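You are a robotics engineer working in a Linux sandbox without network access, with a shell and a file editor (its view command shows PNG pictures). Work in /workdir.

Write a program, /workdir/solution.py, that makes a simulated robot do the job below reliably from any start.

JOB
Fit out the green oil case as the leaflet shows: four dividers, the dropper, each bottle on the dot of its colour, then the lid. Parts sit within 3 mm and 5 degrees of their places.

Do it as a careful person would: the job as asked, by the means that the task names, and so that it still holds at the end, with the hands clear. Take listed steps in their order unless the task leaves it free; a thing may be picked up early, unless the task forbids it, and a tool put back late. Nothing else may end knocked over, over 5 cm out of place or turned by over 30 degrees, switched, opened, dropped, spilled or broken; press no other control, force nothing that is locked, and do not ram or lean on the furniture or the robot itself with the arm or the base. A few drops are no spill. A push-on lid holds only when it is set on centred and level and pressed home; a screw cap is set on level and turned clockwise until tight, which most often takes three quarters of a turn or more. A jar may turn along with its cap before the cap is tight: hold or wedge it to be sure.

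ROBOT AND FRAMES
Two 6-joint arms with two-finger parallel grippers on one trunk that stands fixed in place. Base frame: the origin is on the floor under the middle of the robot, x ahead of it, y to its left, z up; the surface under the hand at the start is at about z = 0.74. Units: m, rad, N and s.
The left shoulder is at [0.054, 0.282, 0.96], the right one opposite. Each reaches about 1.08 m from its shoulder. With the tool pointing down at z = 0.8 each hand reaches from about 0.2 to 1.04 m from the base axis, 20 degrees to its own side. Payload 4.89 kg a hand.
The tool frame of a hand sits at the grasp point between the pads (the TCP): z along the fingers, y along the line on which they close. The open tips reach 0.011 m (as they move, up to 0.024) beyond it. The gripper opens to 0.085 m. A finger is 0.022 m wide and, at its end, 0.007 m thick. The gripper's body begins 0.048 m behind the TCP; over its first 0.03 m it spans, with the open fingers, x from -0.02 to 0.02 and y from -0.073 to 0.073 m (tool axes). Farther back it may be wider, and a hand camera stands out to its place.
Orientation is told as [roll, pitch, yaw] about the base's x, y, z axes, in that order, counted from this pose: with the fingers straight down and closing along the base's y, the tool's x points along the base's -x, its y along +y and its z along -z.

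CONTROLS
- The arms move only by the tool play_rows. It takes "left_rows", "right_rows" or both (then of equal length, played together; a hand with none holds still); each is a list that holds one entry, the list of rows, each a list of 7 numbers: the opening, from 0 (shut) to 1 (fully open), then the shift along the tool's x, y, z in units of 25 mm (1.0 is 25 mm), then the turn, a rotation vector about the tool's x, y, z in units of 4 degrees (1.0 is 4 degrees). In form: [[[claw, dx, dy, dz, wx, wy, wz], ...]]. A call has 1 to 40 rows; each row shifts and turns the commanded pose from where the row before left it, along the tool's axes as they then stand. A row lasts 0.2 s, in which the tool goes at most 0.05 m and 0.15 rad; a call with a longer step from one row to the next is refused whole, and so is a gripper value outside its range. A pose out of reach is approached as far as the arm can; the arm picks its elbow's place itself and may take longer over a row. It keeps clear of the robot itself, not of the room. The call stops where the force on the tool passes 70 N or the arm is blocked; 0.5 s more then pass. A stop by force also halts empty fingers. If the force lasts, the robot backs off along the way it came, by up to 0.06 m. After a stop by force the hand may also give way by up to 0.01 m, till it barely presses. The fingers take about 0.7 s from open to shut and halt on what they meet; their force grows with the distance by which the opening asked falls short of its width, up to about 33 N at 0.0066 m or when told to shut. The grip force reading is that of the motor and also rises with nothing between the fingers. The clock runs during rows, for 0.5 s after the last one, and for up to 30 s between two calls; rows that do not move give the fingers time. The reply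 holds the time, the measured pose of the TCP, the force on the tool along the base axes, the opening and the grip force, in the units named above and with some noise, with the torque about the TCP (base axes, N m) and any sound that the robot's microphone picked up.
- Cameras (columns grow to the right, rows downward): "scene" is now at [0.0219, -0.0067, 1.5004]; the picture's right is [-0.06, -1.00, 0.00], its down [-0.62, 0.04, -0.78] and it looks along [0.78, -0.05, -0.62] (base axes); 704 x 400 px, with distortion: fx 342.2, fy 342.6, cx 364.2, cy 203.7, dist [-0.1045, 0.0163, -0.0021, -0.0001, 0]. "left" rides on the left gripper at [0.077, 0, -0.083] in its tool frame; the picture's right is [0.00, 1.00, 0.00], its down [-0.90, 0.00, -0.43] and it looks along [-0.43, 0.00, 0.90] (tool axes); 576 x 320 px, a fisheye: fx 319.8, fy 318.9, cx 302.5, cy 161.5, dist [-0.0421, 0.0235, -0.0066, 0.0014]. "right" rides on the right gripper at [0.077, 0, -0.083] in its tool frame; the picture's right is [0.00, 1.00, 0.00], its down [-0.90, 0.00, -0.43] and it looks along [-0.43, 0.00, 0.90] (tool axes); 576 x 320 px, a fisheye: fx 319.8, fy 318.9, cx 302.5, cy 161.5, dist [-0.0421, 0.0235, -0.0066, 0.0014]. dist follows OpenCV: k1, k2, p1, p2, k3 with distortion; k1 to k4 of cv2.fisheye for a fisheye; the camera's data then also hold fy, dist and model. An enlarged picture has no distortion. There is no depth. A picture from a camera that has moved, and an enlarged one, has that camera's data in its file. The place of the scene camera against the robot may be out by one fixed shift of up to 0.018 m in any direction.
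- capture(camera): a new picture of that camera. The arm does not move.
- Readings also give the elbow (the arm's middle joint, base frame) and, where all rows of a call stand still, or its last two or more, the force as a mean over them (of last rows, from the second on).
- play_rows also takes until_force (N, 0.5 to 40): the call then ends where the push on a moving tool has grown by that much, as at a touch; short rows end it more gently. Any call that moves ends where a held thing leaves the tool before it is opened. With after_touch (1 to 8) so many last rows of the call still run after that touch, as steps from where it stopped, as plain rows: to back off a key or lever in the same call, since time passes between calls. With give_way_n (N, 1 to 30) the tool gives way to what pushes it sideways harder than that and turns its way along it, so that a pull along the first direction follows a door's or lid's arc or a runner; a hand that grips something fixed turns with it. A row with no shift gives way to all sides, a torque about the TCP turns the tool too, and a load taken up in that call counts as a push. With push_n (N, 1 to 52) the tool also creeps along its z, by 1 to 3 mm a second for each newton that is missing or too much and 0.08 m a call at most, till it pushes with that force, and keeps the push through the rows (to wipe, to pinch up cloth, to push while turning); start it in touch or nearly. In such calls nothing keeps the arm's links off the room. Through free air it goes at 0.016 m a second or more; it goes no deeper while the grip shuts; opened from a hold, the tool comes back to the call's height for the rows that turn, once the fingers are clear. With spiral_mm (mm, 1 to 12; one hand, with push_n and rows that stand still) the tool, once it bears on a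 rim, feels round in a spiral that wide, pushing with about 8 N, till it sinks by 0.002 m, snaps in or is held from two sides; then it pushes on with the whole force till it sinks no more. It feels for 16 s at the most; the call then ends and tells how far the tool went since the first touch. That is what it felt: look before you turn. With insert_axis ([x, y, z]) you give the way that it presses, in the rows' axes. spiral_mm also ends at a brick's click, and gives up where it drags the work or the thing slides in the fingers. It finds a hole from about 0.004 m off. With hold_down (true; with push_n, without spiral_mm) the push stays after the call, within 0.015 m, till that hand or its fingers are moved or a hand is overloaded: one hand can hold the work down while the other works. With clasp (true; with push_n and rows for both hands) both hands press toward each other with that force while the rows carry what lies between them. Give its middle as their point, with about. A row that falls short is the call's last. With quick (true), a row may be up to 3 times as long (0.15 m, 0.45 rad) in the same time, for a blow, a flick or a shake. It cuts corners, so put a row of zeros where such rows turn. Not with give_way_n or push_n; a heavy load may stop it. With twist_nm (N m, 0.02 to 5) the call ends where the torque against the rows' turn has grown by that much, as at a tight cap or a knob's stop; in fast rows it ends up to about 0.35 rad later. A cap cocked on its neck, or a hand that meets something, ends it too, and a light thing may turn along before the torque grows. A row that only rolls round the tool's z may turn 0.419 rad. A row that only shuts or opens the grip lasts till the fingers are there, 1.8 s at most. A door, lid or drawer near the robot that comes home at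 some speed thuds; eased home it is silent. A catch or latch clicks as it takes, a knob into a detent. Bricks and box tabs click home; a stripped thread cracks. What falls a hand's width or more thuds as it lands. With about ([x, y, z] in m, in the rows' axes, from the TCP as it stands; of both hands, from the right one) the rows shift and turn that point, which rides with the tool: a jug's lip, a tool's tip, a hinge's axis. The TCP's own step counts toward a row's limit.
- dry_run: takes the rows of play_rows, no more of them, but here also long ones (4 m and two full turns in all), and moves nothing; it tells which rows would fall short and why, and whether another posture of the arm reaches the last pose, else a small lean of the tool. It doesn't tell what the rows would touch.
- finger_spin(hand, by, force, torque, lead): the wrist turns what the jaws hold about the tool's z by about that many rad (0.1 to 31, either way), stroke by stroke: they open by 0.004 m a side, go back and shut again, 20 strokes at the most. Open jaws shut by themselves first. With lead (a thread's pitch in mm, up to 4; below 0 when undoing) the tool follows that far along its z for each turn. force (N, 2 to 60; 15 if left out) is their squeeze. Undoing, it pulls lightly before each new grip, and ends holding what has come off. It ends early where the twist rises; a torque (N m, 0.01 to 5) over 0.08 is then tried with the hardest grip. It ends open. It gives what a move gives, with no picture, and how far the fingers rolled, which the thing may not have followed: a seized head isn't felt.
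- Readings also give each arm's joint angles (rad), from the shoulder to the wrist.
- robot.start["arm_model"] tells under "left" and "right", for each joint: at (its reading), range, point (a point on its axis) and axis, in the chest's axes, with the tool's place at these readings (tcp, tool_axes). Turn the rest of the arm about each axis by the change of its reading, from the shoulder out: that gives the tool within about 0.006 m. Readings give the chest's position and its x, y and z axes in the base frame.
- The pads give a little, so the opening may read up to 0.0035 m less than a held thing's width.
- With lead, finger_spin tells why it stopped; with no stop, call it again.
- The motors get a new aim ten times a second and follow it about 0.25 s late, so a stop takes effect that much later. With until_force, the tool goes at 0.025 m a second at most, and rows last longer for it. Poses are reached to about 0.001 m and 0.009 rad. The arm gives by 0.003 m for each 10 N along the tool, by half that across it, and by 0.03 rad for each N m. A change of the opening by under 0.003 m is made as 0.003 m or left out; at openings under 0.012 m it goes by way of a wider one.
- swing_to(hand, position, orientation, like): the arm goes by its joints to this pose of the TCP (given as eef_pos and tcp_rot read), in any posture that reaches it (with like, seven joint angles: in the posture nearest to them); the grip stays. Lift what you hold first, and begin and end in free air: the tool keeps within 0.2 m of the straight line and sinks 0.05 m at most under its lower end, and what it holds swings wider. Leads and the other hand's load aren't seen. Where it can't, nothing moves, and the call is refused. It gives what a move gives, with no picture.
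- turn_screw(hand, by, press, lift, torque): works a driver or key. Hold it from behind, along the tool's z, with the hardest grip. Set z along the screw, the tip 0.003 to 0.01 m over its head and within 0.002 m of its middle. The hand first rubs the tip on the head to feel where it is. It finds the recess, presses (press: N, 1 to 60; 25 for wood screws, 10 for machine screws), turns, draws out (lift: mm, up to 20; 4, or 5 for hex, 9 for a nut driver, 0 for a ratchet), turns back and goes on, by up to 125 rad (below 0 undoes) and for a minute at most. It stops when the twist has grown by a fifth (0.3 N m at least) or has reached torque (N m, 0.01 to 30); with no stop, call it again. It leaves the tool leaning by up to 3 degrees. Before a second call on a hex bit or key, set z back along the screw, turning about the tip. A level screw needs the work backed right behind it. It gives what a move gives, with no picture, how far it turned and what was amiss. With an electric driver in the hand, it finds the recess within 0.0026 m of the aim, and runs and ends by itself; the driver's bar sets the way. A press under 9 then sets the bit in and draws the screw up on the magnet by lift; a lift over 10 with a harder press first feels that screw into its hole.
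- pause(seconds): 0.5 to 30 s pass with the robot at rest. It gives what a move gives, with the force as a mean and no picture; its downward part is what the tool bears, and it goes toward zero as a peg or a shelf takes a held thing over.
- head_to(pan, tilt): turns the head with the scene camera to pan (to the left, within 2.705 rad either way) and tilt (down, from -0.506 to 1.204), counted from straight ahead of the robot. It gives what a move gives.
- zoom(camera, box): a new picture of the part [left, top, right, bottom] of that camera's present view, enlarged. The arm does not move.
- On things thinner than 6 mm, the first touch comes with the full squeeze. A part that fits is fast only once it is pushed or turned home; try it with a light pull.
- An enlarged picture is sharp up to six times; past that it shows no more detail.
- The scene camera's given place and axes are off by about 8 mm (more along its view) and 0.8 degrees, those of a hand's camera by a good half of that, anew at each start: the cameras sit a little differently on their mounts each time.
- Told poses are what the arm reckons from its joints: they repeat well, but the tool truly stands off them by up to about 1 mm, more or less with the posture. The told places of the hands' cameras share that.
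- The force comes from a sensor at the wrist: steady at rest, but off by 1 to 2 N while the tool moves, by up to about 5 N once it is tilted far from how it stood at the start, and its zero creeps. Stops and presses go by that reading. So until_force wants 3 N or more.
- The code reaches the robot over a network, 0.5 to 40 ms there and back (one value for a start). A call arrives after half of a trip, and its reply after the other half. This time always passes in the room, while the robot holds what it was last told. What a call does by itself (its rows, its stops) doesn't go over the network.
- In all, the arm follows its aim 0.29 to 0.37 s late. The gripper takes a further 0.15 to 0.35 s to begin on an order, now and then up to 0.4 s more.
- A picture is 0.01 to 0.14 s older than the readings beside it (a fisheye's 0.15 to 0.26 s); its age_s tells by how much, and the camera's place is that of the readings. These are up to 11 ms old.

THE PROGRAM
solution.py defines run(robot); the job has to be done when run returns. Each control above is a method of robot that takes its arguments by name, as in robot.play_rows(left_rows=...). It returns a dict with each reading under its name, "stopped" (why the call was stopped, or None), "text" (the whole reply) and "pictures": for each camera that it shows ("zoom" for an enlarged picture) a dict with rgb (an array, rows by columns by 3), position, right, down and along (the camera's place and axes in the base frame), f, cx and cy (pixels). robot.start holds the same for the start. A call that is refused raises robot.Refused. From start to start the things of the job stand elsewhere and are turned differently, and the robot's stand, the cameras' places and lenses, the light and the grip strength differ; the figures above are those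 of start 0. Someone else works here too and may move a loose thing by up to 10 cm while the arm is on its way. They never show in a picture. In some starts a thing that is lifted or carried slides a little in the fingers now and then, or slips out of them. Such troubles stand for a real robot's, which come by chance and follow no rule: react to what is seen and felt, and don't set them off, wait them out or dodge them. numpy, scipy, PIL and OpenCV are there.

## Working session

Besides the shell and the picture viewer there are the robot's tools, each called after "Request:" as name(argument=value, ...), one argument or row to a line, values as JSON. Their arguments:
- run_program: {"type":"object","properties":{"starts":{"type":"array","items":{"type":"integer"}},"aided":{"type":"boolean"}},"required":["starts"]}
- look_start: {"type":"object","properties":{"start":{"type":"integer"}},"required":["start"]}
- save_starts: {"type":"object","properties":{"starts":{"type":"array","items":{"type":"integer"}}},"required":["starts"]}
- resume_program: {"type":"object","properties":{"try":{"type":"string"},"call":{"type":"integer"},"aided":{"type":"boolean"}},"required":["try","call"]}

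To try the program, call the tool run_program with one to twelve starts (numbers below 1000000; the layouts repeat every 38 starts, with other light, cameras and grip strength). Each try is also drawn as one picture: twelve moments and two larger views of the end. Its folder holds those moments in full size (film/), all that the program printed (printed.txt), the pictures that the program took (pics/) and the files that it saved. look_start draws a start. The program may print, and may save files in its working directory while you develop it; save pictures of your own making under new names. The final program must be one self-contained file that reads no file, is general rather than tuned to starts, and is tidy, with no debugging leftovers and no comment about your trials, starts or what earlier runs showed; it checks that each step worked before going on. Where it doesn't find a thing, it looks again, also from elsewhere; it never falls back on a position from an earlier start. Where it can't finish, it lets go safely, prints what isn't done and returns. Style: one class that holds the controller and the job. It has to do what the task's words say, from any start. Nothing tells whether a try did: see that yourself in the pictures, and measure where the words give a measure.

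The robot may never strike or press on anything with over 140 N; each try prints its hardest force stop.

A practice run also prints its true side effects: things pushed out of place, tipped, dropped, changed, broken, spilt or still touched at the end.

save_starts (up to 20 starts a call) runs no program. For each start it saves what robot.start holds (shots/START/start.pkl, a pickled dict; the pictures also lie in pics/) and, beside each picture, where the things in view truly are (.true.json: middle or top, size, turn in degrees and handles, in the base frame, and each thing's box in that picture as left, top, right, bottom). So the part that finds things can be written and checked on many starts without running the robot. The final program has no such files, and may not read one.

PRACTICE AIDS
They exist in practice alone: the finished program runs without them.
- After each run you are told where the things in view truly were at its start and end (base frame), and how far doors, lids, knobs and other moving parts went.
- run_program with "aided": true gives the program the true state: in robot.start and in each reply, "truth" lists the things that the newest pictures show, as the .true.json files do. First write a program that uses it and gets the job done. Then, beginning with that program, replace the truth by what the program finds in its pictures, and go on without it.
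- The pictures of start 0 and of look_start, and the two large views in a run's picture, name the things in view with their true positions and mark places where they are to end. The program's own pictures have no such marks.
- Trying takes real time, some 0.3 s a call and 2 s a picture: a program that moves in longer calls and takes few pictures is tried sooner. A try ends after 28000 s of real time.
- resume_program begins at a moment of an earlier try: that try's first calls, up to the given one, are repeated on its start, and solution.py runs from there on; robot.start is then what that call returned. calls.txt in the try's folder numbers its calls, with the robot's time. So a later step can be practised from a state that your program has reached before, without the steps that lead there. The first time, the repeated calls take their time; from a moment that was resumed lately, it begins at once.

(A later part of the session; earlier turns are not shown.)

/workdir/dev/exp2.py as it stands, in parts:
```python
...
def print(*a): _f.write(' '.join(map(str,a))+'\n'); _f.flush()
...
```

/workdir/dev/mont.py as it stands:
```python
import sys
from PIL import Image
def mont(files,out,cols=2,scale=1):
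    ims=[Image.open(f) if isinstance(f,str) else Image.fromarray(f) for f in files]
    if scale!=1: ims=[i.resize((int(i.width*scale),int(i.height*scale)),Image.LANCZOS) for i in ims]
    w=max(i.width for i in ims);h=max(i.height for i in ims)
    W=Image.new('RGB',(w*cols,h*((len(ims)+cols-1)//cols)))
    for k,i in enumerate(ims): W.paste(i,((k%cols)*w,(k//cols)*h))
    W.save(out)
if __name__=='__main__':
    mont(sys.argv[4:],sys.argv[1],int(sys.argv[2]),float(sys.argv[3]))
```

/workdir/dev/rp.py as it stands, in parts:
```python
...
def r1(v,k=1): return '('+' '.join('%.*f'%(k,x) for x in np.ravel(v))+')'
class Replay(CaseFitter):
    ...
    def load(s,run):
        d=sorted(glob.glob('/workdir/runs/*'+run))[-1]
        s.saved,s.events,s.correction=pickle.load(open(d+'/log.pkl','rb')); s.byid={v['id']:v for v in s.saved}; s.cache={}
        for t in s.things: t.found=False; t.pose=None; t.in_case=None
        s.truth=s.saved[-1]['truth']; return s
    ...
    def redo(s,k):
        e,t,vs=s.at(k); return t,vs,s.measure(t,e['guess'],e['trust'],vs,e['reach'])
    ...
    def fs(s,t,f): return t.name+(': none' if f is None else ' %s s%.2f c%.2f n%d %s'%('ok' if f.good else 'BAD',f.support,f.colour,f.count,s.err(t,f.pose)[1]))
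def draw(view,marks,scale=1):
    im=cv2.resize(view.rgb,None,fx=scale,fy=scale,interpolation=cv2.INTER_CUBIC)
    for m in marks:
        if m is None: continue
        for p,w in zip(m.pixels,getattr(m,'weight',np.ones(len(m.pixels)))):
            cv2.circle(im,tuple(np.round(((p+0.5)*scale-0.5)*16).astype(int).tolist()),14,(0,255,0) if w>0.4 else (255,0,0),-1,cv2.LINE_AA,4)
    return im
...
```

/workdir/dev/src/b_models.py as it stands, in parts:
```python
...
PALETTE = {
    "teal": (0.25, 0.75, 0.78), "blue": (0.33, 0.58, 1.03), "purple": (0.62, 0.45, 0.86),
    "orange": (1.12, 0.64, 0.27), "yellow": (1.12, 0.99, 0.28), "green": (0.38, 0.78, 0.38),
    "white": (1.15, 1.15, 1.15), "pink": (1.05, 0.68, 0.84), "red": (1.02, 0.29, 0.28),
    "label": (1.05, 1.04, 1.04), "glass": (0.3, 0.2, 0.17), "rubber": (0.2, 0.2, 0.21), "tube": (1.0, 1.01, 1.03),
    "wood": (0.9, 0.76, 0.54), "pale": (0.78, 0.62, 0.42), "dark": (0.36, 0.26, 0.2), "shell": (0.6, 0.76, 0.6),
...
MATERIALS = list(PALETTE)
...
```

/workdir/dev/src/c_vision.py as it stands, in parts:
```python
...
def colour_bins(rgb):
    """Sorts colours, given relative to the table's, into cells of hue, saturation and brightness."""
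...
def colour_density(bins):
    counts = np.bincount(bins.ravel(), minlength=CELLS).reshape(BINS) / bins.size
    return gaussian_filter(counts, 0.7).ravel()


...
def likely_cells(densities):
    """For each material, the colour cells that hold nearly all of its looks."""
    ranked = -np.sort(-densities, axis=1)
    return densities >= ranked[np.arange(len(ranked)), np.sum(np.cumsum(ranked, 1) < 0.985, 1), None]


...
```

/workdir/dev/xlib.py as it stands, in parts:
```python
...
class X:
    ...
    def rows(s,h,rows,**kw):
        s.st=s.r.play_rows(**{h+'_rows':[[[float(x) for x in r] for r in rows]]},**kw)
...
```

```bash
cd /workdir/dev; cat > col3.py <<'EOF'
from rp import *
R=pickle.load(open('col.pkl','rb')); s=Replay()
T=sorted([r for r in R if r['err']<2.0 and r['support']>0.6],key=lambda r:r['colour']); seen=set()
for r in T[:110]:
    key=(r['run'],r['name'],r['by'])
    if key in seen: continue
    seen.add(key); rows=r['rows']; m=rows[:,0].astype(int); hit=s.likely[m,colour_bins(rows[:,3:6])]
    print(r['run'],r['k'],r['name'],r['by'],'s%.2f c%.2f'%(r['support'],r['colour']),' '.join('%s %d/%d %s'%(MATERIALS[i],hit[m==i].sum(),(m==i).sum(),r1(np.median(rows[(m==i)&~hit,3:6],0),2) if (~hit[m==i]).any() else '') for i in np.unique(m)))
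EOF
python3 col3.py
```

```text
016_start4 615 green bottle check s0.68 c0.29 green 32/91 (0.17 0.30 0.12) glass 15/69 (0.16 0.09 0.04)
016_start4 307 dropper measure_held s0.84 c0.31 white 0/65 (0.27 0.26 0.27) rubber 77/84 (0.07 0.06 0.06) tube 144/144 
016_start0 796 yellow bottle loose_fit s0.73 c0.42 yellow 72/87 (0.58 0.43 0.11) glass 12/67 (0.22 0.11 0.05)
016_start0 623 yellow bottle check s0.74 c0.42 yellow 78/124 (0.59 0.44 0.10) glass 17/72 (0.22 0.11 0.05)
016_start4 454 orange bottle track s0.83 c0.43 orange 67/76 (0.54 0.47 0.44) label 0/20 (0.45 0.38 0.36) glass 27/35 (0.66 0.44 0.36)
016_start0 270 dropper measure_held s0.87 c0.44 white 5/84 (0.35 0.34 0.33) rubber 85/86 (0.46 0.49 0.52) tube 140/155 (0.33 0.32 0.32)
016_start4 495 yellow bottle check s0.74 c0.45 yellow 62/144 (0.60 0.42 0.09) glass 31/68 (0.20 0.10 0.05)
016_start0 776 yellow bottle track s0.74 c0.45 yellow 38/59 (0.63 0.46 0.09) glass 9/35 (0.22 0.11 0.06)
016_start4 169 dark divider loose_fit s0.84 c0.46 dark 215/472 (0.12 0.07 0.05)
016_start4 168 dark divider track s0.84 c0.46 dark 217/476 (0.12 0.07 0.05)
016_start4 754 yellow bottle loose_fit s0.64 c0.47 yellow 86/119 (0.56 0.41 0.08) glass 20/77 (0.23 0.12 0.05)
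016_start0 709 green bottle track s0.65 c0.47 green 41/71 (0.21 0.34 0.15) glass 12/36 (0.21 0.10 0.04)
016_start0 430 green bottle check s0.69 c0.48 green 66/134 (0.29 0.44 0.19) glass 34/77 (0.25 0.16 0.07)
016_start4 668 green bottle loose_fit s0.71 c0.48 green 69/122 (0.21 0.33 0.13) glass 29/77 (0.22 0.11 0.05)
016_start4 791 yellow bottle track s0.73 c0.49 yellow 33/53 (0.71 0.50 0.08) glass 12/35 (0.26 0.16 0.06)
016_start4 166 pale divider track s0.88 c0.51 pale 258/504 (0.34 0.25 0.15)
016_start0 433 green bottle loose_fit s0.66 c0.52 green 86/123 (0.22 0.39 0.16) glass 27/77 (0.24 0.12 0.07)
016_start0 619 teal bottle check s0.77 c0.57 teal 88/135 (0.20 0.35 0.32) glass 34/74 (0.22 0.15 0.08)
016_start4 493 yellow bottle measure_held s0.84 c0.60 yellow 68/145 (0.45 0.38 0.13) label 53/94 (0.65 0.61 0.54) glass 56/60 (0.41 0.37 0.30)
016_start0 767 blue bottle check s0.65 c0.61 blue 90/135 (0.20 0.26 0.36) glass 40/76 (0.22 0.14 0.07)
016_start3 193 pale divider track s0.86 c0.61 pale 326/531 (0.35 0.26 0.17)
016_start0 665 blue bottle loose_fit s0.68 c0.62 blue 85/123 (0.19 0.23 0.33) glass 41/78 (0.19 0.09 0.05)
016_start0 762 blue bottle track s0.68 c0.65 blue 45/63 (0.21 0.26 0.35) glass 20/36 (0.21 0.08 0.04)
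016_start4 429 blue bottle check s0.78 c0.65 blue 93/136 (0.23 0.29 0.42) glass 41/68 (0.17 0.12 0.07)
016_start3 251 dropper measure_held s0.77 c0.67 white 23/64 (0.34 0.34 0.35) rubber 168/220 (0.07 0.07 0.08) tube 53/53 
016_start3 267 teal bottle measure_held s0.83 c0.67 teal 70/121 (0.06 0.21 0.21) label 82/107 (0.33 0.29 0.28) glass 40/58 (0.17 0.09 0.07)
016_start0 574 pink bottle measure_held s0.83 c0.68 pink 80/145 (0.30 0.22 0.24) label 86/111 (0.36 0.31 0.29) glass 61/82 (0.16 0.08 0.06)
016_start0 425 green bottle measure_held s0.78 c0.68 green 86/175 (0.33 0.42 0.32) label 71/88 (0.66 0.58 0.51) glass 70/78 (0.43 0.41 0.29)
016_start0 627 red bottle check s0.77 c0.68 red 90/101 (0.45 0.12 0.10) glass 33/69 (0.23 0.09 0.05)
016_start0 369 purple bottle measure_held s0.80 c0.69 purple 31/59 (0.73 0.71 0.86) label 37/61 (0.24 0.24 0.22) glass 84/90 (0.18 0.08 0.06)
016_start4 226 lid track s0.78 c0.70 shell 38/55 (0.26 0.33 0.27)
016_start4 442 purple bottle measure_held s0.81 c0.70 purple 98/171 (0.31 0.24 0.35) label 72/88 (0.57 0.53 0.48) glass 57/73 (0.37 0.30 0.42)
016_start4 444 purple bottle check s0.72 c0.70 purple 103/138 (0.35 0.26 0.39) glass 42/66 (0.17 0.08 0.06)
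016_start0 394 orange bottle track s0.82 c0.71 orange 74/74  label 5/20 (1.10 0.97 0.86) glass 31/37 (0.96 0.58 0.39)
016_start0 765 blue bottle measure_held s0.85 c0.71 blue 110/170 (0.23 0.27 0.41) label 60/88 (0.74 0.67 0.59) glass 63/76 (0.61 0.54 0.46)
016_start4 605 green bottle measure_held s0.84 c0.72 green 82/123 (0.19 0.32 0.17) label 60/88 (0.68 0.63 0.56) glass 56/66 (0.39 0.37 0.36)
016_start3 195 dark divider track s0.82 c0.75 dark 376/503 (0.13 0.09 0.07)
016_start3 281 blue bottle measure_held s0.86 c0.75 blue 78/117 (0.19 0.24 0.38) label 68/89 (0.52 0.41 0.45) glass 46/54 (0.38 0.43 0.59)
016_start4 453 pink bottle track s0.76 c0.75 pink 74/82 (0.31 0.29 0.31) label 25/41 (0.28 0.27 0.29) glass 26/37 (0.34 0.31 0.34)
016_start3 283 blue bottle check s0.73 c0.76 blue 104/130 (0.16 0.24 0.38) glass 56/80 (0.26 0.18 0.09)
016_start4 414 teal bottle check s0.70 c0.76 teal 96/109 (0.24 0.42 0.38) glass 47/75 (0.37 0.37 0.30)
016_start0 349 purple bottle loose_fit s0.70 c0.76 purple 68/96 (0.31 0.24 0.27) label 43/62 (0.36 0.30 0.29) glass 69/79 (0.35 0.23 0.29)
```

```bash
cd /workdir/dev; python3 rp.py 016_start4 263 306 341 369
```

```text
263 measure_held dropper BAD s0.84 c0.47 n233 err(0.4 0.4 -1.1) tilt 0.8/10
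306 measure_held dropper BAD s0.86 c0.37 n229 err(0.3 0.1 -1.6) tilt 1.3/9
341 measure_held dropper BAD s0.90 c0.43 n242 err(-0.5 0.3 -0.3) tilt 1.7/14
369 measure_held dropper BAD s0.87 c0.45 n252 err(0.4 -0.4 -0.4) tilt 0.9/35
```

View /workdir/view/a.png

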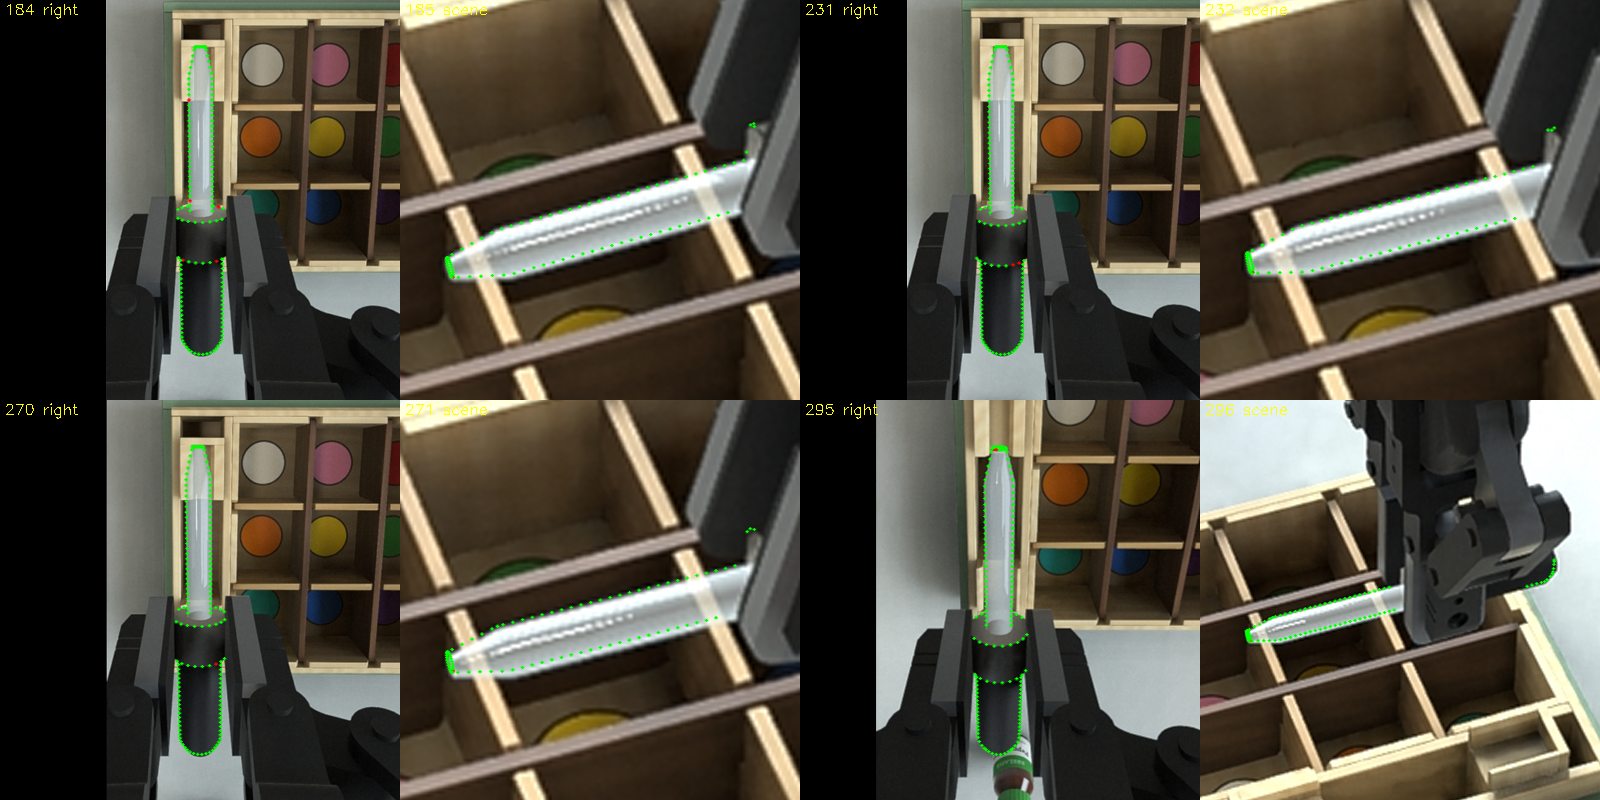

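```bash
cd /workdir/dev; cat > col4.py <<'EOF'
from rp import *
R=pickle.load(open('col.pkl','rb')); s=Replay()
def dens(shade):
    rng, count, out = np.random.default_rng(0), 60000, []
    for colour in PALETTE.values():
        colour = np.array(colour)
        rgb = colour.mean() + (colour - colour.mean()) * rng.lognormal(0, 0.14, (count, 1))
        rgb = np.maximum(rgb, 0) * rng.lognormal(0, 0.25, (count, 1)) * rng.lognormal(0, 0.03, (count, 3))
        dim=shade*rng.random((count,1))
        rgb = rgb*np.exp(-dim*(1+rng.random((count,1))*np.array([-0.15,0.1,0.5])))
        rgb = np.sqrt(rgb ** 2 + 0.006*np.exp(-2*dim) * rng.lognormal(0, 1.6, (count, 1))) + rng.normal(0, 0.008, (count, 3))
        out.append(colour_density(colour_bins(rgb)))
    return np.array(out, np.float32)
def agree(rows,L,swap=None):
    m=rows[:,0].astype(int).copy()
    if swap is not None: m[m<9]=swap
    hit=L[m,colour_bins(rows[:,3:6])]; seen=np.bincount(m,minlength=20); hits=np.bincount(m,hit,minlength=20); w=np.sqrt(seen)
    return np.exp(w@np.log((hits+1)/(seen+1))/(w.sum()+1e-9))
for sh in (0,0.4,0.7,1.4):
    L=likely_cells(dens(sh))|s.likely
    print('shade',sh)
    for by in ('loose_fit','track','check','measure_held'):
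        T=[r for r in R if r['err']<2.5 and r['by']==by and r['support']>0.55]; F=[r for r in R if r['err']>25 and r['by']==by]
        c=[agree(r['rows'],L) for r in T]; f=[agree(r['rows'],L) for r in F]
        B=[r for r in T if 'bottle' in r['name'] and (r['rows'][:,0]<9).sum()>20]
        w=[max((agree(r['rows'],L,k),r['name'][:4],MATERIALS[k]) for k in range(9) if MATERIALS[k]!=r['name'].split()[0]) for r in B]
        print('  %12s'%by,len(T),'true',r1(np.percentile(c,[0,2,10,50]),2),'false',len(F),r1(np.percentile(f,[50,90,100]),2) if F else '','wrong colour',r1(np.percentile([x[0] for x in w],[50,90,100]),2),max(w)[1:])
EOF
python3 col4.py
```

```text
shade 0
     loose_fit 589 true (0.42 0.50 0.84 0.92) false 102 (0.80 1.00 1.00) wrong colour (0.13 0.20 0.37) ('blue', 'white')
         track 123 true (0.43 0.46 0.62 0.91) false 0  wrong colour (0.13 0.19 0.34) ('purp', 'yellow')
         check 47 true (0.29 0.37 0.44 0.79) false 0  wrong colour (0.06 0.09 0.21) ('yell', 'orange')
  measure_held 91 true (0.29 0.31 0.37 0.72) false 0  wrong colour (0.14 0.24 0.87) ('pink', 'white')
shade 0.4
     loose_fit 589 true (0.46 0.67 0.87 0.94) false 102 (0.87 0.98 1.00) wrong colour (0.13 0.27 0.53) ('red ', 'pink')
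         track 123 true (0.64 0.65 0.78 0.95) false 0  wrong colour (0.13 0.26 0.34) ('purp', 'yellow')
         check 47 true (0.51 0.58 0.62 0.85) false 0  wrong colour (0.08 0.20 0.33) ('red ', 'pink')
  measure_held 91 true (0.30 0.60 0.75 0.82) false 0  wrong colour (0.22 0.35 0.92) ('pink', 'white')
shade 0.7
     loose_fit 589 true (0.46 0.77 0.89 0.94) false 102 (0.88 0.99 1.00) wrong colour (0.17 0.29 0.71) ('red ', 'pink')
         track 123 true (0.69 0.72 0.81 0.96) false 0  wrong colour (0.16 0.31 0.55) ('red ', 'pink')
         check 47 true (0.63 0.66 0.68 0.86) false 0  wrong colour (0.10 0.24 0.42) ('red ', 'pink')
  measure_held 91 true (0.30 0.64 0.78 0.86) false 0  wrong colour (0.26 0.46 0.95) ('pink', 'white')
shade 1.4
     loose_fit 589 true (0.47 0.83 0.90 0.95) false 102 (0.89 0.99 1.00) wrong colour (0.17 0.37 0.79) ('red ', 'pink')
         track 123 true (0.74 0.78 0.87 0.97) false 0  wrong colour (0.17 0.37 0.78) ('red ', 'pink')
         check 47 true (0.69 0.70 0.74 0.90) false 0  wrong colour (0.11 0.29 0.50) ('red ', 'pink')
  measure_held 91 true (0.30 0.75 0.88 0.93) false 0  wrong colour (0.34 0.64 0.98) ('pink', 'white')
```

```bash
cd /workdir/dev; sed -n '26,50p;205,262p' ../runs/016_start0/log.txt | cut -c1-150; echo; sed -n '28,44p' ../runs/016_start3/log.txt | cut -c1-150;  sed -n '28,40p' ../runs/016_start4/log.txt | cut -c1-150
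```

```text
   track tray #158 ok s0.87 c0.97 n93 at(0.870 -0.283 0.739)
   track rack #159 ok s0.78 c0.94 n117 at(0.862 0.253 0.740)
   track purple bottle #160 ok s0.83 c0.87 n460 at(0.862 -0.140 0.752) err(-0.7 -0.7 -0.5) tilt 89.9/90
   move cost 42 to(0.643 0.007 0.740) tilt 0
 [51 t109 cpu42] take case 
   way right cost 5+60 open 25 lean -0 w 7 q (14 66 38 -0 0 -21)
   track case #161 ok s0.79 c0.85 n807 at(0.833 -0.025 0.764) err(-0.2 -0.3 -0.1) tilt 0.1/0 dyaw -0.5
   align (-0.2 -0.0 0.0) (0.3 0.1 0.4) x2 (-0.3 0.2 0.0) (-0.3 0.0 -0.1)
   STOP stopped in row 4 (right hand): the held thing left the tool; the commanded pose is now the measured one
   TROUBLE 60 the case slipped out of the fingers
[60 t124 cpu42] bring_case 
 [60 t124 cpu42] find case
   search case #163 ok s0.70 c0.82 n1621 at(0.835 -0.028 0.764) err(-0.4 -0.0 0.0) tilt 0.1/0 dyaw -0.3
 [64 t129 cpu43] inspect case
   search case #169 ok s0.74 c0.83 n1535 at(0.834 -0.028 0.764) err(-0.6 0.3 0.0) tilt 0.1/0 dyaw -0.3
   track leaflet #173 ok s0.92 c1.00 n39 at(1.031 0.006 0.739)
   track tray #174 ok s0.85 c0.97 n150 at(0.869 -0.284 0.739)
   track rack #175 ok s0.84 c1.00 n96 at(0.862 0.253 0.740)
   track purple bottle #176 ok s0.83 c0.90 n462 at(0.862 -0.140 0.752) err(-0.9 -1.0 -0.6) tilt 90.1/90
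   move cost 43 to(0.643 0.007 0.740) tilt 0
 [68 t136 cpu44] take case 
   way left cost 33+30 open 17 lean -0 w 7 q (-24 66 39 -0 0 31)
   track case #177 ok s0.85 c0.92 n727 at(0.834 -0.027 0.764) err(-1.4 0.8 0.0) tilt 0.1/0 dyaw -0.2
   align (-1.1 -1.1 0.0) (-0.1 0.2 -0.3) x2 (-0.1 0.1 0.0) (-0.1 -0.2 0.2)
 [78 t158 cpu45] leave left  
   track case #304 ok s0.82 c0.90 n1420 at(0.633 -0.001 0.764) err(-1.0 -0.6 -0.0) tilt 0.1/0 dyaw 0.4
   check #305 blue bottle SEATED s0.72 c0.70 n320 off (-0.1 0.7 0.0) 0.8deg at(0.666 -0.027 0.776) err(-1.0 -0.4 0.0) tilt 0.9/0
[292 t512 cpu71] install purple bottle
 [292 t512 cpu71] inspect purple bottle
   search purple bottle #309 ok s0.87 c0.92 n483 at(0.862 -0.140 0.753) err(-1.0 -0.8 -0.2) tilt 89.6/90
   track tray #314 ok s0.82 c0.97 n160 at(0.869 -0.283 0.739)
 [296 t518 cpu72] plan purple bottle
   move cost 46 seat
 [296 t518 cpu72] take purple bottle 
   way left cost 22+34 open 38 lean 60 w 20 q (-19 76 30 -12 -28 76)
   track purple bottle #315 ok s0.91 c0.91 n234 at(0.861 -0.137 0.752) err(-1.5 1.8 -0.6) tilt 89.4/90
   align (1.2 1.0 0.0) (-0.3 0.0 0.3) x2 (0.1 -0.2 0.2) (0.2 0.0 -0.2)
   STOP stopped in row 5 (left hand): the held thing left the tool; the commanded pose is now the measured one
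   TROUBLE 306 the purple bottle slipped out of the fingers
[306 t541 cpu73] install purple bottle
 [306 t541 cpu73] inspect purple bottle
  [306 t541 cpu73] find purple bottle
   search purple bottle #322 ok s0.80 c0.94 n483 at(0.865 -0.114 0.754) err(-0.7 -1.0 1.0) tilt 90.5/90
   search purple bottle #336 ok s0.86 c0.92 n482 at(0.866 -0.113 0.753) err(-0.2 -0.3 -0.2) tilt 89.7/90
   track tray #338 ok s0.84 c1.00 n94 at(0.870 -0.284 0.739)
 [315 t562 cpu77] plan purple bottle
   move cost 41 seat
 [315 t562 cpu78] take purple bottle 
   way left cost 20+34 open 38 lean 45 w 20 q (-13 75 38 -10 -44 79)
   track purple bottle #339 ok s0.86 c0.90 n223 at(0.865 -0.111 0.752) err(-0.9 2.1 -0.8) tilt 89.5/90
   align (0.3 -0.1 0.0) (0.2 -0.1 0.1) x0 (0.3 -0.1 0.0) (0.2 -0.1 0.1)
   TROUBLE 324 the fingers did not get hold of the purple bottle
[324 t586 cpu78] install purple bottle
 [324 t586 cpu78] inspect purple bottle
   search purple bottle #349 ok s0.70 c0.76 n302 at(0.952 -0.144 0.753) err(-0.7 -0.2 -0.1) tilt 89.5/90
   track tray #352 ok s0.89 c1.00 n82 at(0.869 -0.283 0.739)
   search purple bottle #358 ok s0.79 c0.85 n495 at(0.953 -0.144 0.753) err(-0.4 0.1 -0.2) tilt 89.6/90
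   track leaflet #365 ok s0.90 c0.92 n63 at(1.032 0.006 0.739)
   track tray #366 ok s0.75 c1.00 n159 at(0.870 -0.283 0.739)
   track white bottle #367 ok s0.69 c0.81 n303 at(0.995 -0.222 0.776) err(-0.2 0.4 -0.8) tilt 0.1/0
 [333 t606 cpu83] plan purple bottle
   move cost 124 to(0.633 0.234 0.753) tilt 90
 [333 t606 cpu85] take purple bottle 
   way right cost 11+35 open 43 lean -105 w 25 q (12 69 42 -15 -8 50)
   track purple bottle #368 ok s0.81 c0.88 n272 at(0.953 -0.144 0.753) err(-0.2 0.2 -0.4) tilt 89.7/90
   align (0.3 0.6 0.0) (-0.2 0.1 0.2) x2 (0.2 0.5 -0.1) (-0.2 0.1 0.2)
 [342 t627 cpu85] leave right  
   held #369 s0.80 c0.69 n256 slip (0.3 0.8 -0.2) (-0.3 0.8 0.1) at(0.632 0.235 0.832) err(-1.2 -0.4 0.1) tilt 90.8/90
   align (-0.6 -0.2 0.0) (-0.2 -0.1 0.1) x1 (-0.6 -0.2 0.1) (-0.2 -0.1 0.1)
   touch 0.0 (1.1 1.8 0.9)
[351 t642 cpu86] install purple bottle
 [351 t642 cpu86] inspect purple bottle
   search purple bottle #378 ok s0.85 c0.88 n480 at(0.631 0.237 0.753) err(-1.6 0.5 0.1) tilt 88.9/90
   track rack #381 ok s0.68 c0.89 n48 at(0.858 0.257 0.740)
 [356 t654 cpu88] plan purple bottle
   move cost 33 seat
 [356 t654 cpu89] take purple bottle 
   way left cost 12+30 open 38 lean -53 w 20 q (4 46 81 32 -18 -19)
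   track purple bottle #382 ok s0.84 c0.87 n223 at(0.632 0.238 0.753) err(-1.3 0.8 0.0) tilt 88.7/90
   align (-0.8 -2.0 0.0) (-0.1 -0.1 -0.0) x2 (0.5 0.3 0.0) (-0.1 -0.1 -0.0)
 [365 t671 cpu89] leave left  
   track case #383 ok s0.84 c0.83 n256 at(0.633 0.002 0.764) err(-1.5 1.8 -0.1) tilt 0.1/0 dyaw 0.4
   held #385 s0.82 c0.65 n431 slip (1.6 -0.5 0.9) (0.6 -1.7 -0.2) at(0.695 -0.006 0.854) err(-1.2 1.6 -1.3) tilt 1.8/1

   track teal bottle #155 ok s0.81 c0.84 n327 at(0.909 -0.154 0.752) err(-1.2 0.2 0.3) tilt 88.9/90
   track purple bottle #156 ok s0.88 c0.88 n478 at(0.793 -0.170 0.752) err(-0.2 -0.4 0.3) tilt 89.3/90
   track pink bottle #157 ok s0.76 c0.93 n222 at(0.852 -0.187 0.770) err(-0.1 -0.7 -0.4) tilt 0.5/0
   move cost 35 to(0.638 -0.011 0.740) tilt 0
 [51 t114 cpu46] take case 
   way right cost 4+55 open 25 lean -0 w 7 q (13 55 59 -0 0 -10)
   track case #158 ok s0.82 c0.91 n757 at(0.785 -0.039 0.764) err(0.2 -0.1 -0.1) tilt 0.0/0 dyaw -0.3
   align (-1.0 -1.3 0.0) (-0.1 -0.0 0.0) x2 (0.4 0.7 0.2) (-0.1 -0.0 0.0)
   TROUBLE 61 the fingers did not get hold of the case
[61 t133 cpu46] bring_case 
 [61 t133 cpu46] inspect case
   search case #160 ok s0.79 c0.87 n1569 at(0.721 0.010 0.764) err(-0.4 0.0 -0.0) tilt 0.2/0 dyaw -0.4
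   track leaflet #165 ok s0.99 c1.00 n35 at(0.983 -0.040 0.740)
   track tray #166 ok s0.88 c1.00 n87 at(0.815 -0.295 0.739)
   track rack #167 ok s0.95 c1.00 n62 at(0.829 0.247 0.739)
   search case #170 ok s0.76 c0.92 n1526 at(0.721 0.010 0.764) err(-0.1 -0.1 -0.1) tilt 0.1/0 dyaw -0.4
   track rack #176 ok s0.75 c0.96 n67 at(0.832 0.247 0.739)
   track purple bottle #151 ok s0.83 c0.88 n276 at(0.831 -0.228 0.777) err(0.3 -0.2 -0.1) tilt 0.4/0
   move cost 47 to(0.644 0.004 0.740) tilt 0
 [51 t110 cpu41] take case 
   way right cost 34+30 open 17 lean -0 w 7 q (15 61 48 -0 -0 -80)
   track case #152 ok s0.83 c0.81 n709 at(0.885 -0.074 0.764) err(0.3 -0.2 0.0) tilt 0.1/0 dyaw -0.0
   align (0.2 -0.7 0.0) (-0.3 0.1 0.2) x1 (0.2 -0.7 0.1) (-0.3 0.1 0.2)
 [59 t125 cpu41] leave right  
   held #153 s0.82 c0.74 n1150 slip (0.1 0.1 0.0) (-0.2 0.1 -0.2) at(0.633 -0.001 0.844) err(-0.3 0.0 0.1) tilt 0.3/0 dyaw 0.1
   TROUBLE 64 the case slipped out of the fingers
[64 t130 cpu42] bring_case 
 [64 t130 cpu42] find case
   search case #155 ok s0.76 c0.87 n1617 at(0.634 0.002 0.764) err(0.9 0.2 -0.1) tilt 0.2/0 dyaw -0.3
[68 t138 cpu43] install pale divider
```

```bash
cd /workdir/dev; sed -n '360,470p' ../runs/016_start0/log.txt | cut -c1-150
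```

```text
   track tray #479 ok s0.72 c1.00 n221 at(0.870 -0.283 0.739)
 [502 t916 cpu111] plan white bottle
   move cost 25 seat
 [502 t916 cpu111] take white bottle 
   way right cost 5+30 open 38 lean -15 w 20 q (3 69 34 -15 2 -6)
   track white bottle #480 ok s0.73 c0.85 n217 at(0.994 -0.222 0.778) err(-1.3 0.1 1.2) tilt 0.5/0
   align (-1.2 0.9 0.0) (-0.1 0.2 -0.0) x2 (-0.0 0.1 0.7) (-0.1 -0.3 -0.0)
 [511 t932 cpu112] leave right  
   track case #481 ok s0.82 c0.90 n395 at(0.633 -0.000 0.764) err(-1.4 -0.4 -0.1) tilt 0.1/0 dyaw 0.4
   held #483 s0.68 c0.83 n404 slip (0.0 -0.3 0.6) (0.1 0.5 0.1) at(0.589 0.020 0.855) err(0.5 -0.9 0.6) tilt 0.7/1
   track case #484 ok s0.81 c0.87 n480 at(0.633 -0.000 0.764) err(-1.4 -0.5 -0.1) tilt 0.1/0 dyaw 0.4
   held #486 s0.76 c0.82 n387 slip (-0.4 0.2 1.0) (0.6 0.3 -0.4) at(0.589 0.019 0.854) err(-0.6 -0.6 -0.9) tilt 1.0/1
   track case #487 ok s0.72 c0.80 n531 at(0.633 -0.001 0.764) err(-0.6 -0.7 -0.1) tilt 0.1/0 dyaw 0.4
   held #489 s0.73 c0.75 n242 slip (0.8 0.4 0.8) (-0.6 -0.2 -0.3) at(0.589 0.019 0.855) err(-1.9 -0.9 0.5) tilt 0.4/0
   track case #490 ok s0.81 c0.89 n487 at(0.633 -0.000 0.764) err(-1.3 -0.4 -0.1) tilt 0.1/0 dyaw 0.4
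   held #492 s0.77 c0.83 n391 slip (-0.4 -0.3 0.9) (0.5 0.1 -0.1) at(0.590 0.019 0.855) err(-0.7 -1.1 -0.4) tilt 0.7/0
   track case #493 ok s0.72 c0.78 n530 at(0.633 -0.001 0.764) err(-0.6 -0.8 -0.1) tilt 0.1/0 dyaw 0.4
   held #495 s0.72 c0.74 n239 slip (0.8 0.2 -0.6) (-0.3 1.6 0.1) at(0.589 0.019 0.855) err(-2.2 -0.8 0.2) tilt 1.2/1
   TROUBLE 526 the white bottle could not be brought over its place
 [526 t953 cpu114] leave right  
   track case #496 ok s0.81 c0.89 n481 at(0.633 -0.001 0.764) err(-1.3 -0.5 -0.1) tilt 0.1/0 dyaw 0.3
   held #498 s0.76 c0.83 n391 slip (-0.8 -0.3 0.7) (0.3 -1.6 0.1) at(0.590 0.020 0.854) err(-0.6 -0.2 -0.8) tilt 1.4/1
   track case #499 ok s0.73 c0.84 n530 at(0.633 -0.001 0.764) err(-0.7 -0.7 -0.1) tilt 0.1/0 dyaw 0.4
   held #501 s0.73 c0.76 n235 slip (0.8 0.4 -1.0) (-0.3 1.9 0.4) at(0.589 0.019 0.856) err(-2.3 0.0 -0.5) tilt 1.7/0
   track case #502 ok s0.81 c0.89 n479 at(0.633 -0.000 0.764) err(-1.4 -0.3 -0.1) tilt 0.1/0 dyaw 0.4
   held #504 s0.76 c0.86 n392 slip (-0.9 -0.1 0.9) (0.2 -1.8 -0.0) at(0.591 0.020 0.854) err(-0.5 -0.0 -0.6) tilt 1.7/2
   align (-0.3 -0.2 0.0) (-0.1 -0.3 -0.2) x2 (-0.3 0.6 -0.3) (-0.2 0.1 0.3)
   touch -1.0 (-0.3 0.4 1.4)
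   track case #505 ok s0.84 c0.89 n1104 at(0.633 -0.000 0.764) err(-1.1 -0.4 -0.1) tilt 0.1/0 dyaw 0.4
   check #506 white bottle SEATED s0.69 c0.86 n273 off (0.1 0.1 -0.1) 0.2deg at(0.590 0.019 0.776) err(-0.6 -1.1 0.7) tilt 0.1/0
[544 t978 cpu116] install pink bottle
 [544 t978 cpu116] inspect pink bottle
   search pink bottle #513 ok s0.76 c0.86 n539 at(1.049 -0.338 0.753) err(-0.9 -0.6 0.7) tilt 90.1/90
   track tray #514 ok s0.70 c0.98 n134 at(0.870 -0.284 0.739)
 [548 t987 cpu117] plan pink bottle
   move cost 124 to(0.642 -0.270 0.753) tilt 90
 [548 t987 cpu119] take pink bottle 
   way right cost 8+35 open 43 lean -120 w 25 q (-2 72 43 -30 -4 0)
   track pink bottle #515 ok s0.74 c0.87 n267 at(1.049 -0.337 0.753) err(-1.3 0.0 0.5) tilt 90.2/90
   align (-0.1 0.1 0.0) (0.0 0.1 -0.3) x2 (-0.1 -0.2 -0.1) (0.1 0.1 0.2)
 [557 t1005 cpu119] leave right  
   held #518 s0.45 c0.44 n145 slip (0.0 0.0 0.0) (-0.0 -0.0 0.0) at(0.641 -0.272 0.832) err(-1.9 -0.8 0.1) tilt 90.1/90
   TROUBLE 560 the pink bottle cannot be made out in the fingers
 [560 t1008 cpu120] leave right  
   held #522 s0.61 c0.85 n135 slip (2.3 -1.1 14.3) (-1.7 20.9 4.5) at(0.646 -0.273 0.819) err(3.3 -1.7 -13.4) !! tilt 111.1/90
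   held #525 s0.53 c0.88 n170 slip (-3.3 -1.7 5.4) (12.4 2.7 -7.0) at(0.648 -0.274 0.832) err(13.9 -2.8 -11.4) !! tilt 91.0/69
   held #529 s0.51 c0.89 n204 slip (1.4 0.3 -1.7) (5.8 1.5 -6.8) at(0.639 -0.272 0.832) err(12.3 -1.9 -11.8) !! tilt 90.2/68
   held #532 s0.56 c0.89 n191 slip (0.2 0.6 -0.4) (-1.0 -0.6 0.2) at(0.641 -0.272 0.832) err(11.6 -2.9 -11.0) !! tilt 90.0/69
   held #539 s0.52 c0.70 n260 slip (-2.5 -2.7 2.8) (-0.7 -0.5 8.4) at(0.645 -0.274 0.832) err(16.1 -2.3 -11.9) !! tilt 90.8/67
   TROUBLE 575 the pink bottle could not be brought over its place
 [575 t1018 cpu123] leave right  
   held #542 s0.51 c0.83 n232 slip (3.4 1.5 -8.5) (-18.3 -10.0 11.8) at(0.632 -0.272 0.834) err(6.5 -2.0 -8.6) !! tilt 83.9/68
   held #544 s0.60 c0.67 n147 slip (1.4 1.9 2.4) (-1.9 5.4 -2.1) at(0.642 -0.270 0.830) err(5.8 -0.3 -12.3) !! tilt 95.1/73
   held #551 s0.49 c0.81 n177 slip (-1.5 -2.4 2.4) (17.0 4.4 -10.3) at(0.644 -0.274 0.831) err(10.1 -2.0 -11.5) !! tilt 92.9/70
   held #555 s0.65 c0.83 n216 slip (-1.1 3.7 -15.2) (-18.3 -23.0 2.9) at(0.629 -0.270 0.842) err(-1.1 -0.5 -0.4) tilt 69.7/70
   held #559 s0.51 c0.70 n197 slip (3.3 5.7 6.1) (12.9 11.8 -25.5) at(0.642 -0.266 0.826) err(-1.5 6.9 -6.8) !! tilt 102.5/90
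   TROUBLE 590 the pink bottle could not be brought over its place
[590 t1029 cpu126] put_down right
   touch -0.6 (4.2 3.9 1.3)
[594 t1040 cpu127] install pink bottle
 [594 t1040 cpu127] inspect pink bottle
   search pink bottle #562 ok s0.76 c0.90 n493 at(0.638 -0.309 0.753) err(-1.5 0.2 0.7) tilt 89.8/90
   track tray #567 ok s0.94 c0.71 n32 at(0.868 -0.283 0.739)
 [598 t1046 cpu128] plan pink bottle
   move cost 71 seat
 [598 t1046 cpu129] take pink bottle 
   way right cost 13+50 open 38 lean -45 w 20 q (-3 57 61 45 2 11)
   track pink bottle #568 ok s0.82 c0.89 n236 at(0.638 -0.309 0.753) err(-1.3 0.2 0.6) tilt 88.9/90
   align (0.3 0.7 0.0) (0.4 0.0 -0.1) x1 (0.3 0.7 0.0) (0.4 0.0 -0.1)
 [606 t1062 cpu129] leave right  
   track case #569 ok s0.76 c0.98 n370 at(0.633 -0.002 0.764) err(-0.8 -1.8 -0.0) tilt 0.1/0 dyaw 0.6
   held #571 s0.83 c0.72 n421 slip (-0.3 0.0 1.5) (0.4 1.2 -1.0) at(0.621 0.038 0.856) err(-0.3 -1.1 -1.4) tilt 1.6/2
   track case #572 ok s0.75 c0.88 n367 at(0.634 -0.002 0.764) err(-0.2 -2.0 0.0) tilt 0.1/0 dyaw 0.2
   held #574 s0.83 c0.68 n412 slip (-0.0 0.1 0.3) (0.1 -0.1 -0.6) at(0.621 0.038 0.857) err(0.2 -1.9 -0.3) tilt 0.6/1
   align (1.4 -0.1 0.0) (-0.1 0.1 0.1) x2 (0.2 -0.2 0.4) (-0.1 0.1 0.1)
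   touch -1.1 (1.6 0.7 -1.7)
   track case #575 ok s0.75 c0.79 n837 at(0.634 -0.002 0.764) err(-0.4 -2.0 0.0) tilt 0.1/0 dyaw 0.5
   check #576 pink bottle SEATED s0.72 c0.78 n221 off (-0.7 -0.8 -0.2) 0.1deg at(0.621 0.039 0.776) err(-0.1 -1.1 -0.3) tilt 0.2/0
[621 t1082 cpu131] install red bottle
 [621 t1082 cpu131] inspect red bottle
   search red bottle #577 ok s0.79 c0.96 n428 at(0.684 -0.406 0.770) err(-1.5 -0.4 -0.5) tilt 0.2/0
   track tray #584 ok s0.83 c0.91 n100 at(0.868 -0.285 0.739)
 [625 t1090 cpu132] plan red bottle
   move cost 23 seat
 [625 t1090 cpu133] take red bottle 
   way right cost 3+30 open 38 lean -0 w 20 q (-11 32 101 -0 -0 -2)
   track red bottle #585 ok s0.83 c0.95 n215 at(0.684 -0.406 0.769) err(-1.7 -0.3 -0.7) tilt 0.3/0
   align (-0.4 -0.2 0.0) (-0.1 0.1 0.0) x0 (-0.4 -0.2 0.0) (-0.1 0.1 0.0)
   STOP stopped in row 5 (right hand): the held thing left the tool; the commanded pose is now the measured one
   TROUBLE 632 the red bottle slipped out of the fingers
[632 t1104 cpu133] install red bottle
 [632 t1104 cpu133] inspect red bottle
  [632 t1104 cpu133] find red bottle
   search red bottle #587 ok s0.84 c0.91 n499 at(0.694 -0.350 0.753) err(-1.3 -0.4 -0.1) tilt 89.6/90
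   search red bottle #601 ok s0.86 c0.91 n481 at(0.694 -0.350 0.753) err(-1.2 -0.1 -0.2) tilt 89.7/90
   track tray #607 ok s0.77 c0.87 n99 at(0.869 -0.285 0.739)
 [640 t1118 cpu138] plan red bottle
   move cost 45 seat
 [640 t1118 cpu139] take red bottle 
   way left cost 24+34 open 38 lean 45 w 20 q (-31 78 34 -18 -42 59)
   track red bottle #608 ok s0.86 c0.93 n222 at(0.694 -0.347 0.752) err(-1.1 3.0 -1.1) !! tilt 89.5/90
   align (-1.1 -0.5 0.0) (0.1 -0.3 -0.3) x2 (-0.0 -0.4 0.2) (0.1 0.1 0.2)
 [650 t1142 cpu139] leave left  
   track case #609 ok s0.85 c0.80 n429 at(0.632 0.001 0.764) err(-1.6 1.5 0.1) tilt 0.1/0 dyaw 0.4
   held #611 s0.85 c0.86 n303 slip (-2.9 0.7 1.8) (-0.4 -0.4 -0.7) at(0.650 0.059 0.852) err(-1.5 1.5 -1.2) tilt 0.6/1
   track case #612 ok s0.86 c0.76 n426 at(0.632 0.001 0.764) err(-1.6 1.4 0.1) tilt 0.0/0 dyaw 0.4
   held #614 s0.84 c0.82 n312 slip (-0.2 0.3 0.2) (-0.3 -0.2 -0.5) at(0.649 0.062 0.855) err(-1.4 1.0 -1.3) tilt 0.6/0
   align (-0.7 0.2 0.0) (-0.1 -0.0 0.2) x2 (-0.5 -0.7 -0.1) (-0.1 -0.0 0.2)
   touch -1.3 (-2.9 -1.8 2.1)
   track case #615 ok s0.84 c0.83 n1013 at(0.632 0.002 0.764) err(-1.6 1.5 0.0) tilt 0.1/0 dyaw 0.5
   check #616 red bottle SEATED s0.82 c0.79 n252 off (0.4 0.6 -0.1) 0.2deg at(0.649 0.061 0.776) err(-0.7 2.0 -0.1) tilt 0.2/0
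```

```bash
cd /workdir/dev; python3 - <<'EOF'
from rp import *
s=Replay().load('016_start0'); ims=[]
for k in (516,522,369):
    t,vs,f=s.redo(k); print(k,s.fs(t,f))
    for v,m in zip(vs,f.marks): ims.append(cv2.resize(draw(v,[m]),(500,500)))
mont(ims,'/workdir/view/a.png',4)
EOF
```

```text
516 pink bottle BAD s0.55 c0.30 n215 err(-1.6 -0.7 0.3) tilt 87.3/90
522 pink bottle ok s0.61 c0.85 n135 err(3.3 -1.7 -13.4) !! tilt 111.1/90
369 purple bottle ok s0.80 c0.69 n256 err(-1.2 -0.4 0.1) tilt 90.8/90
```

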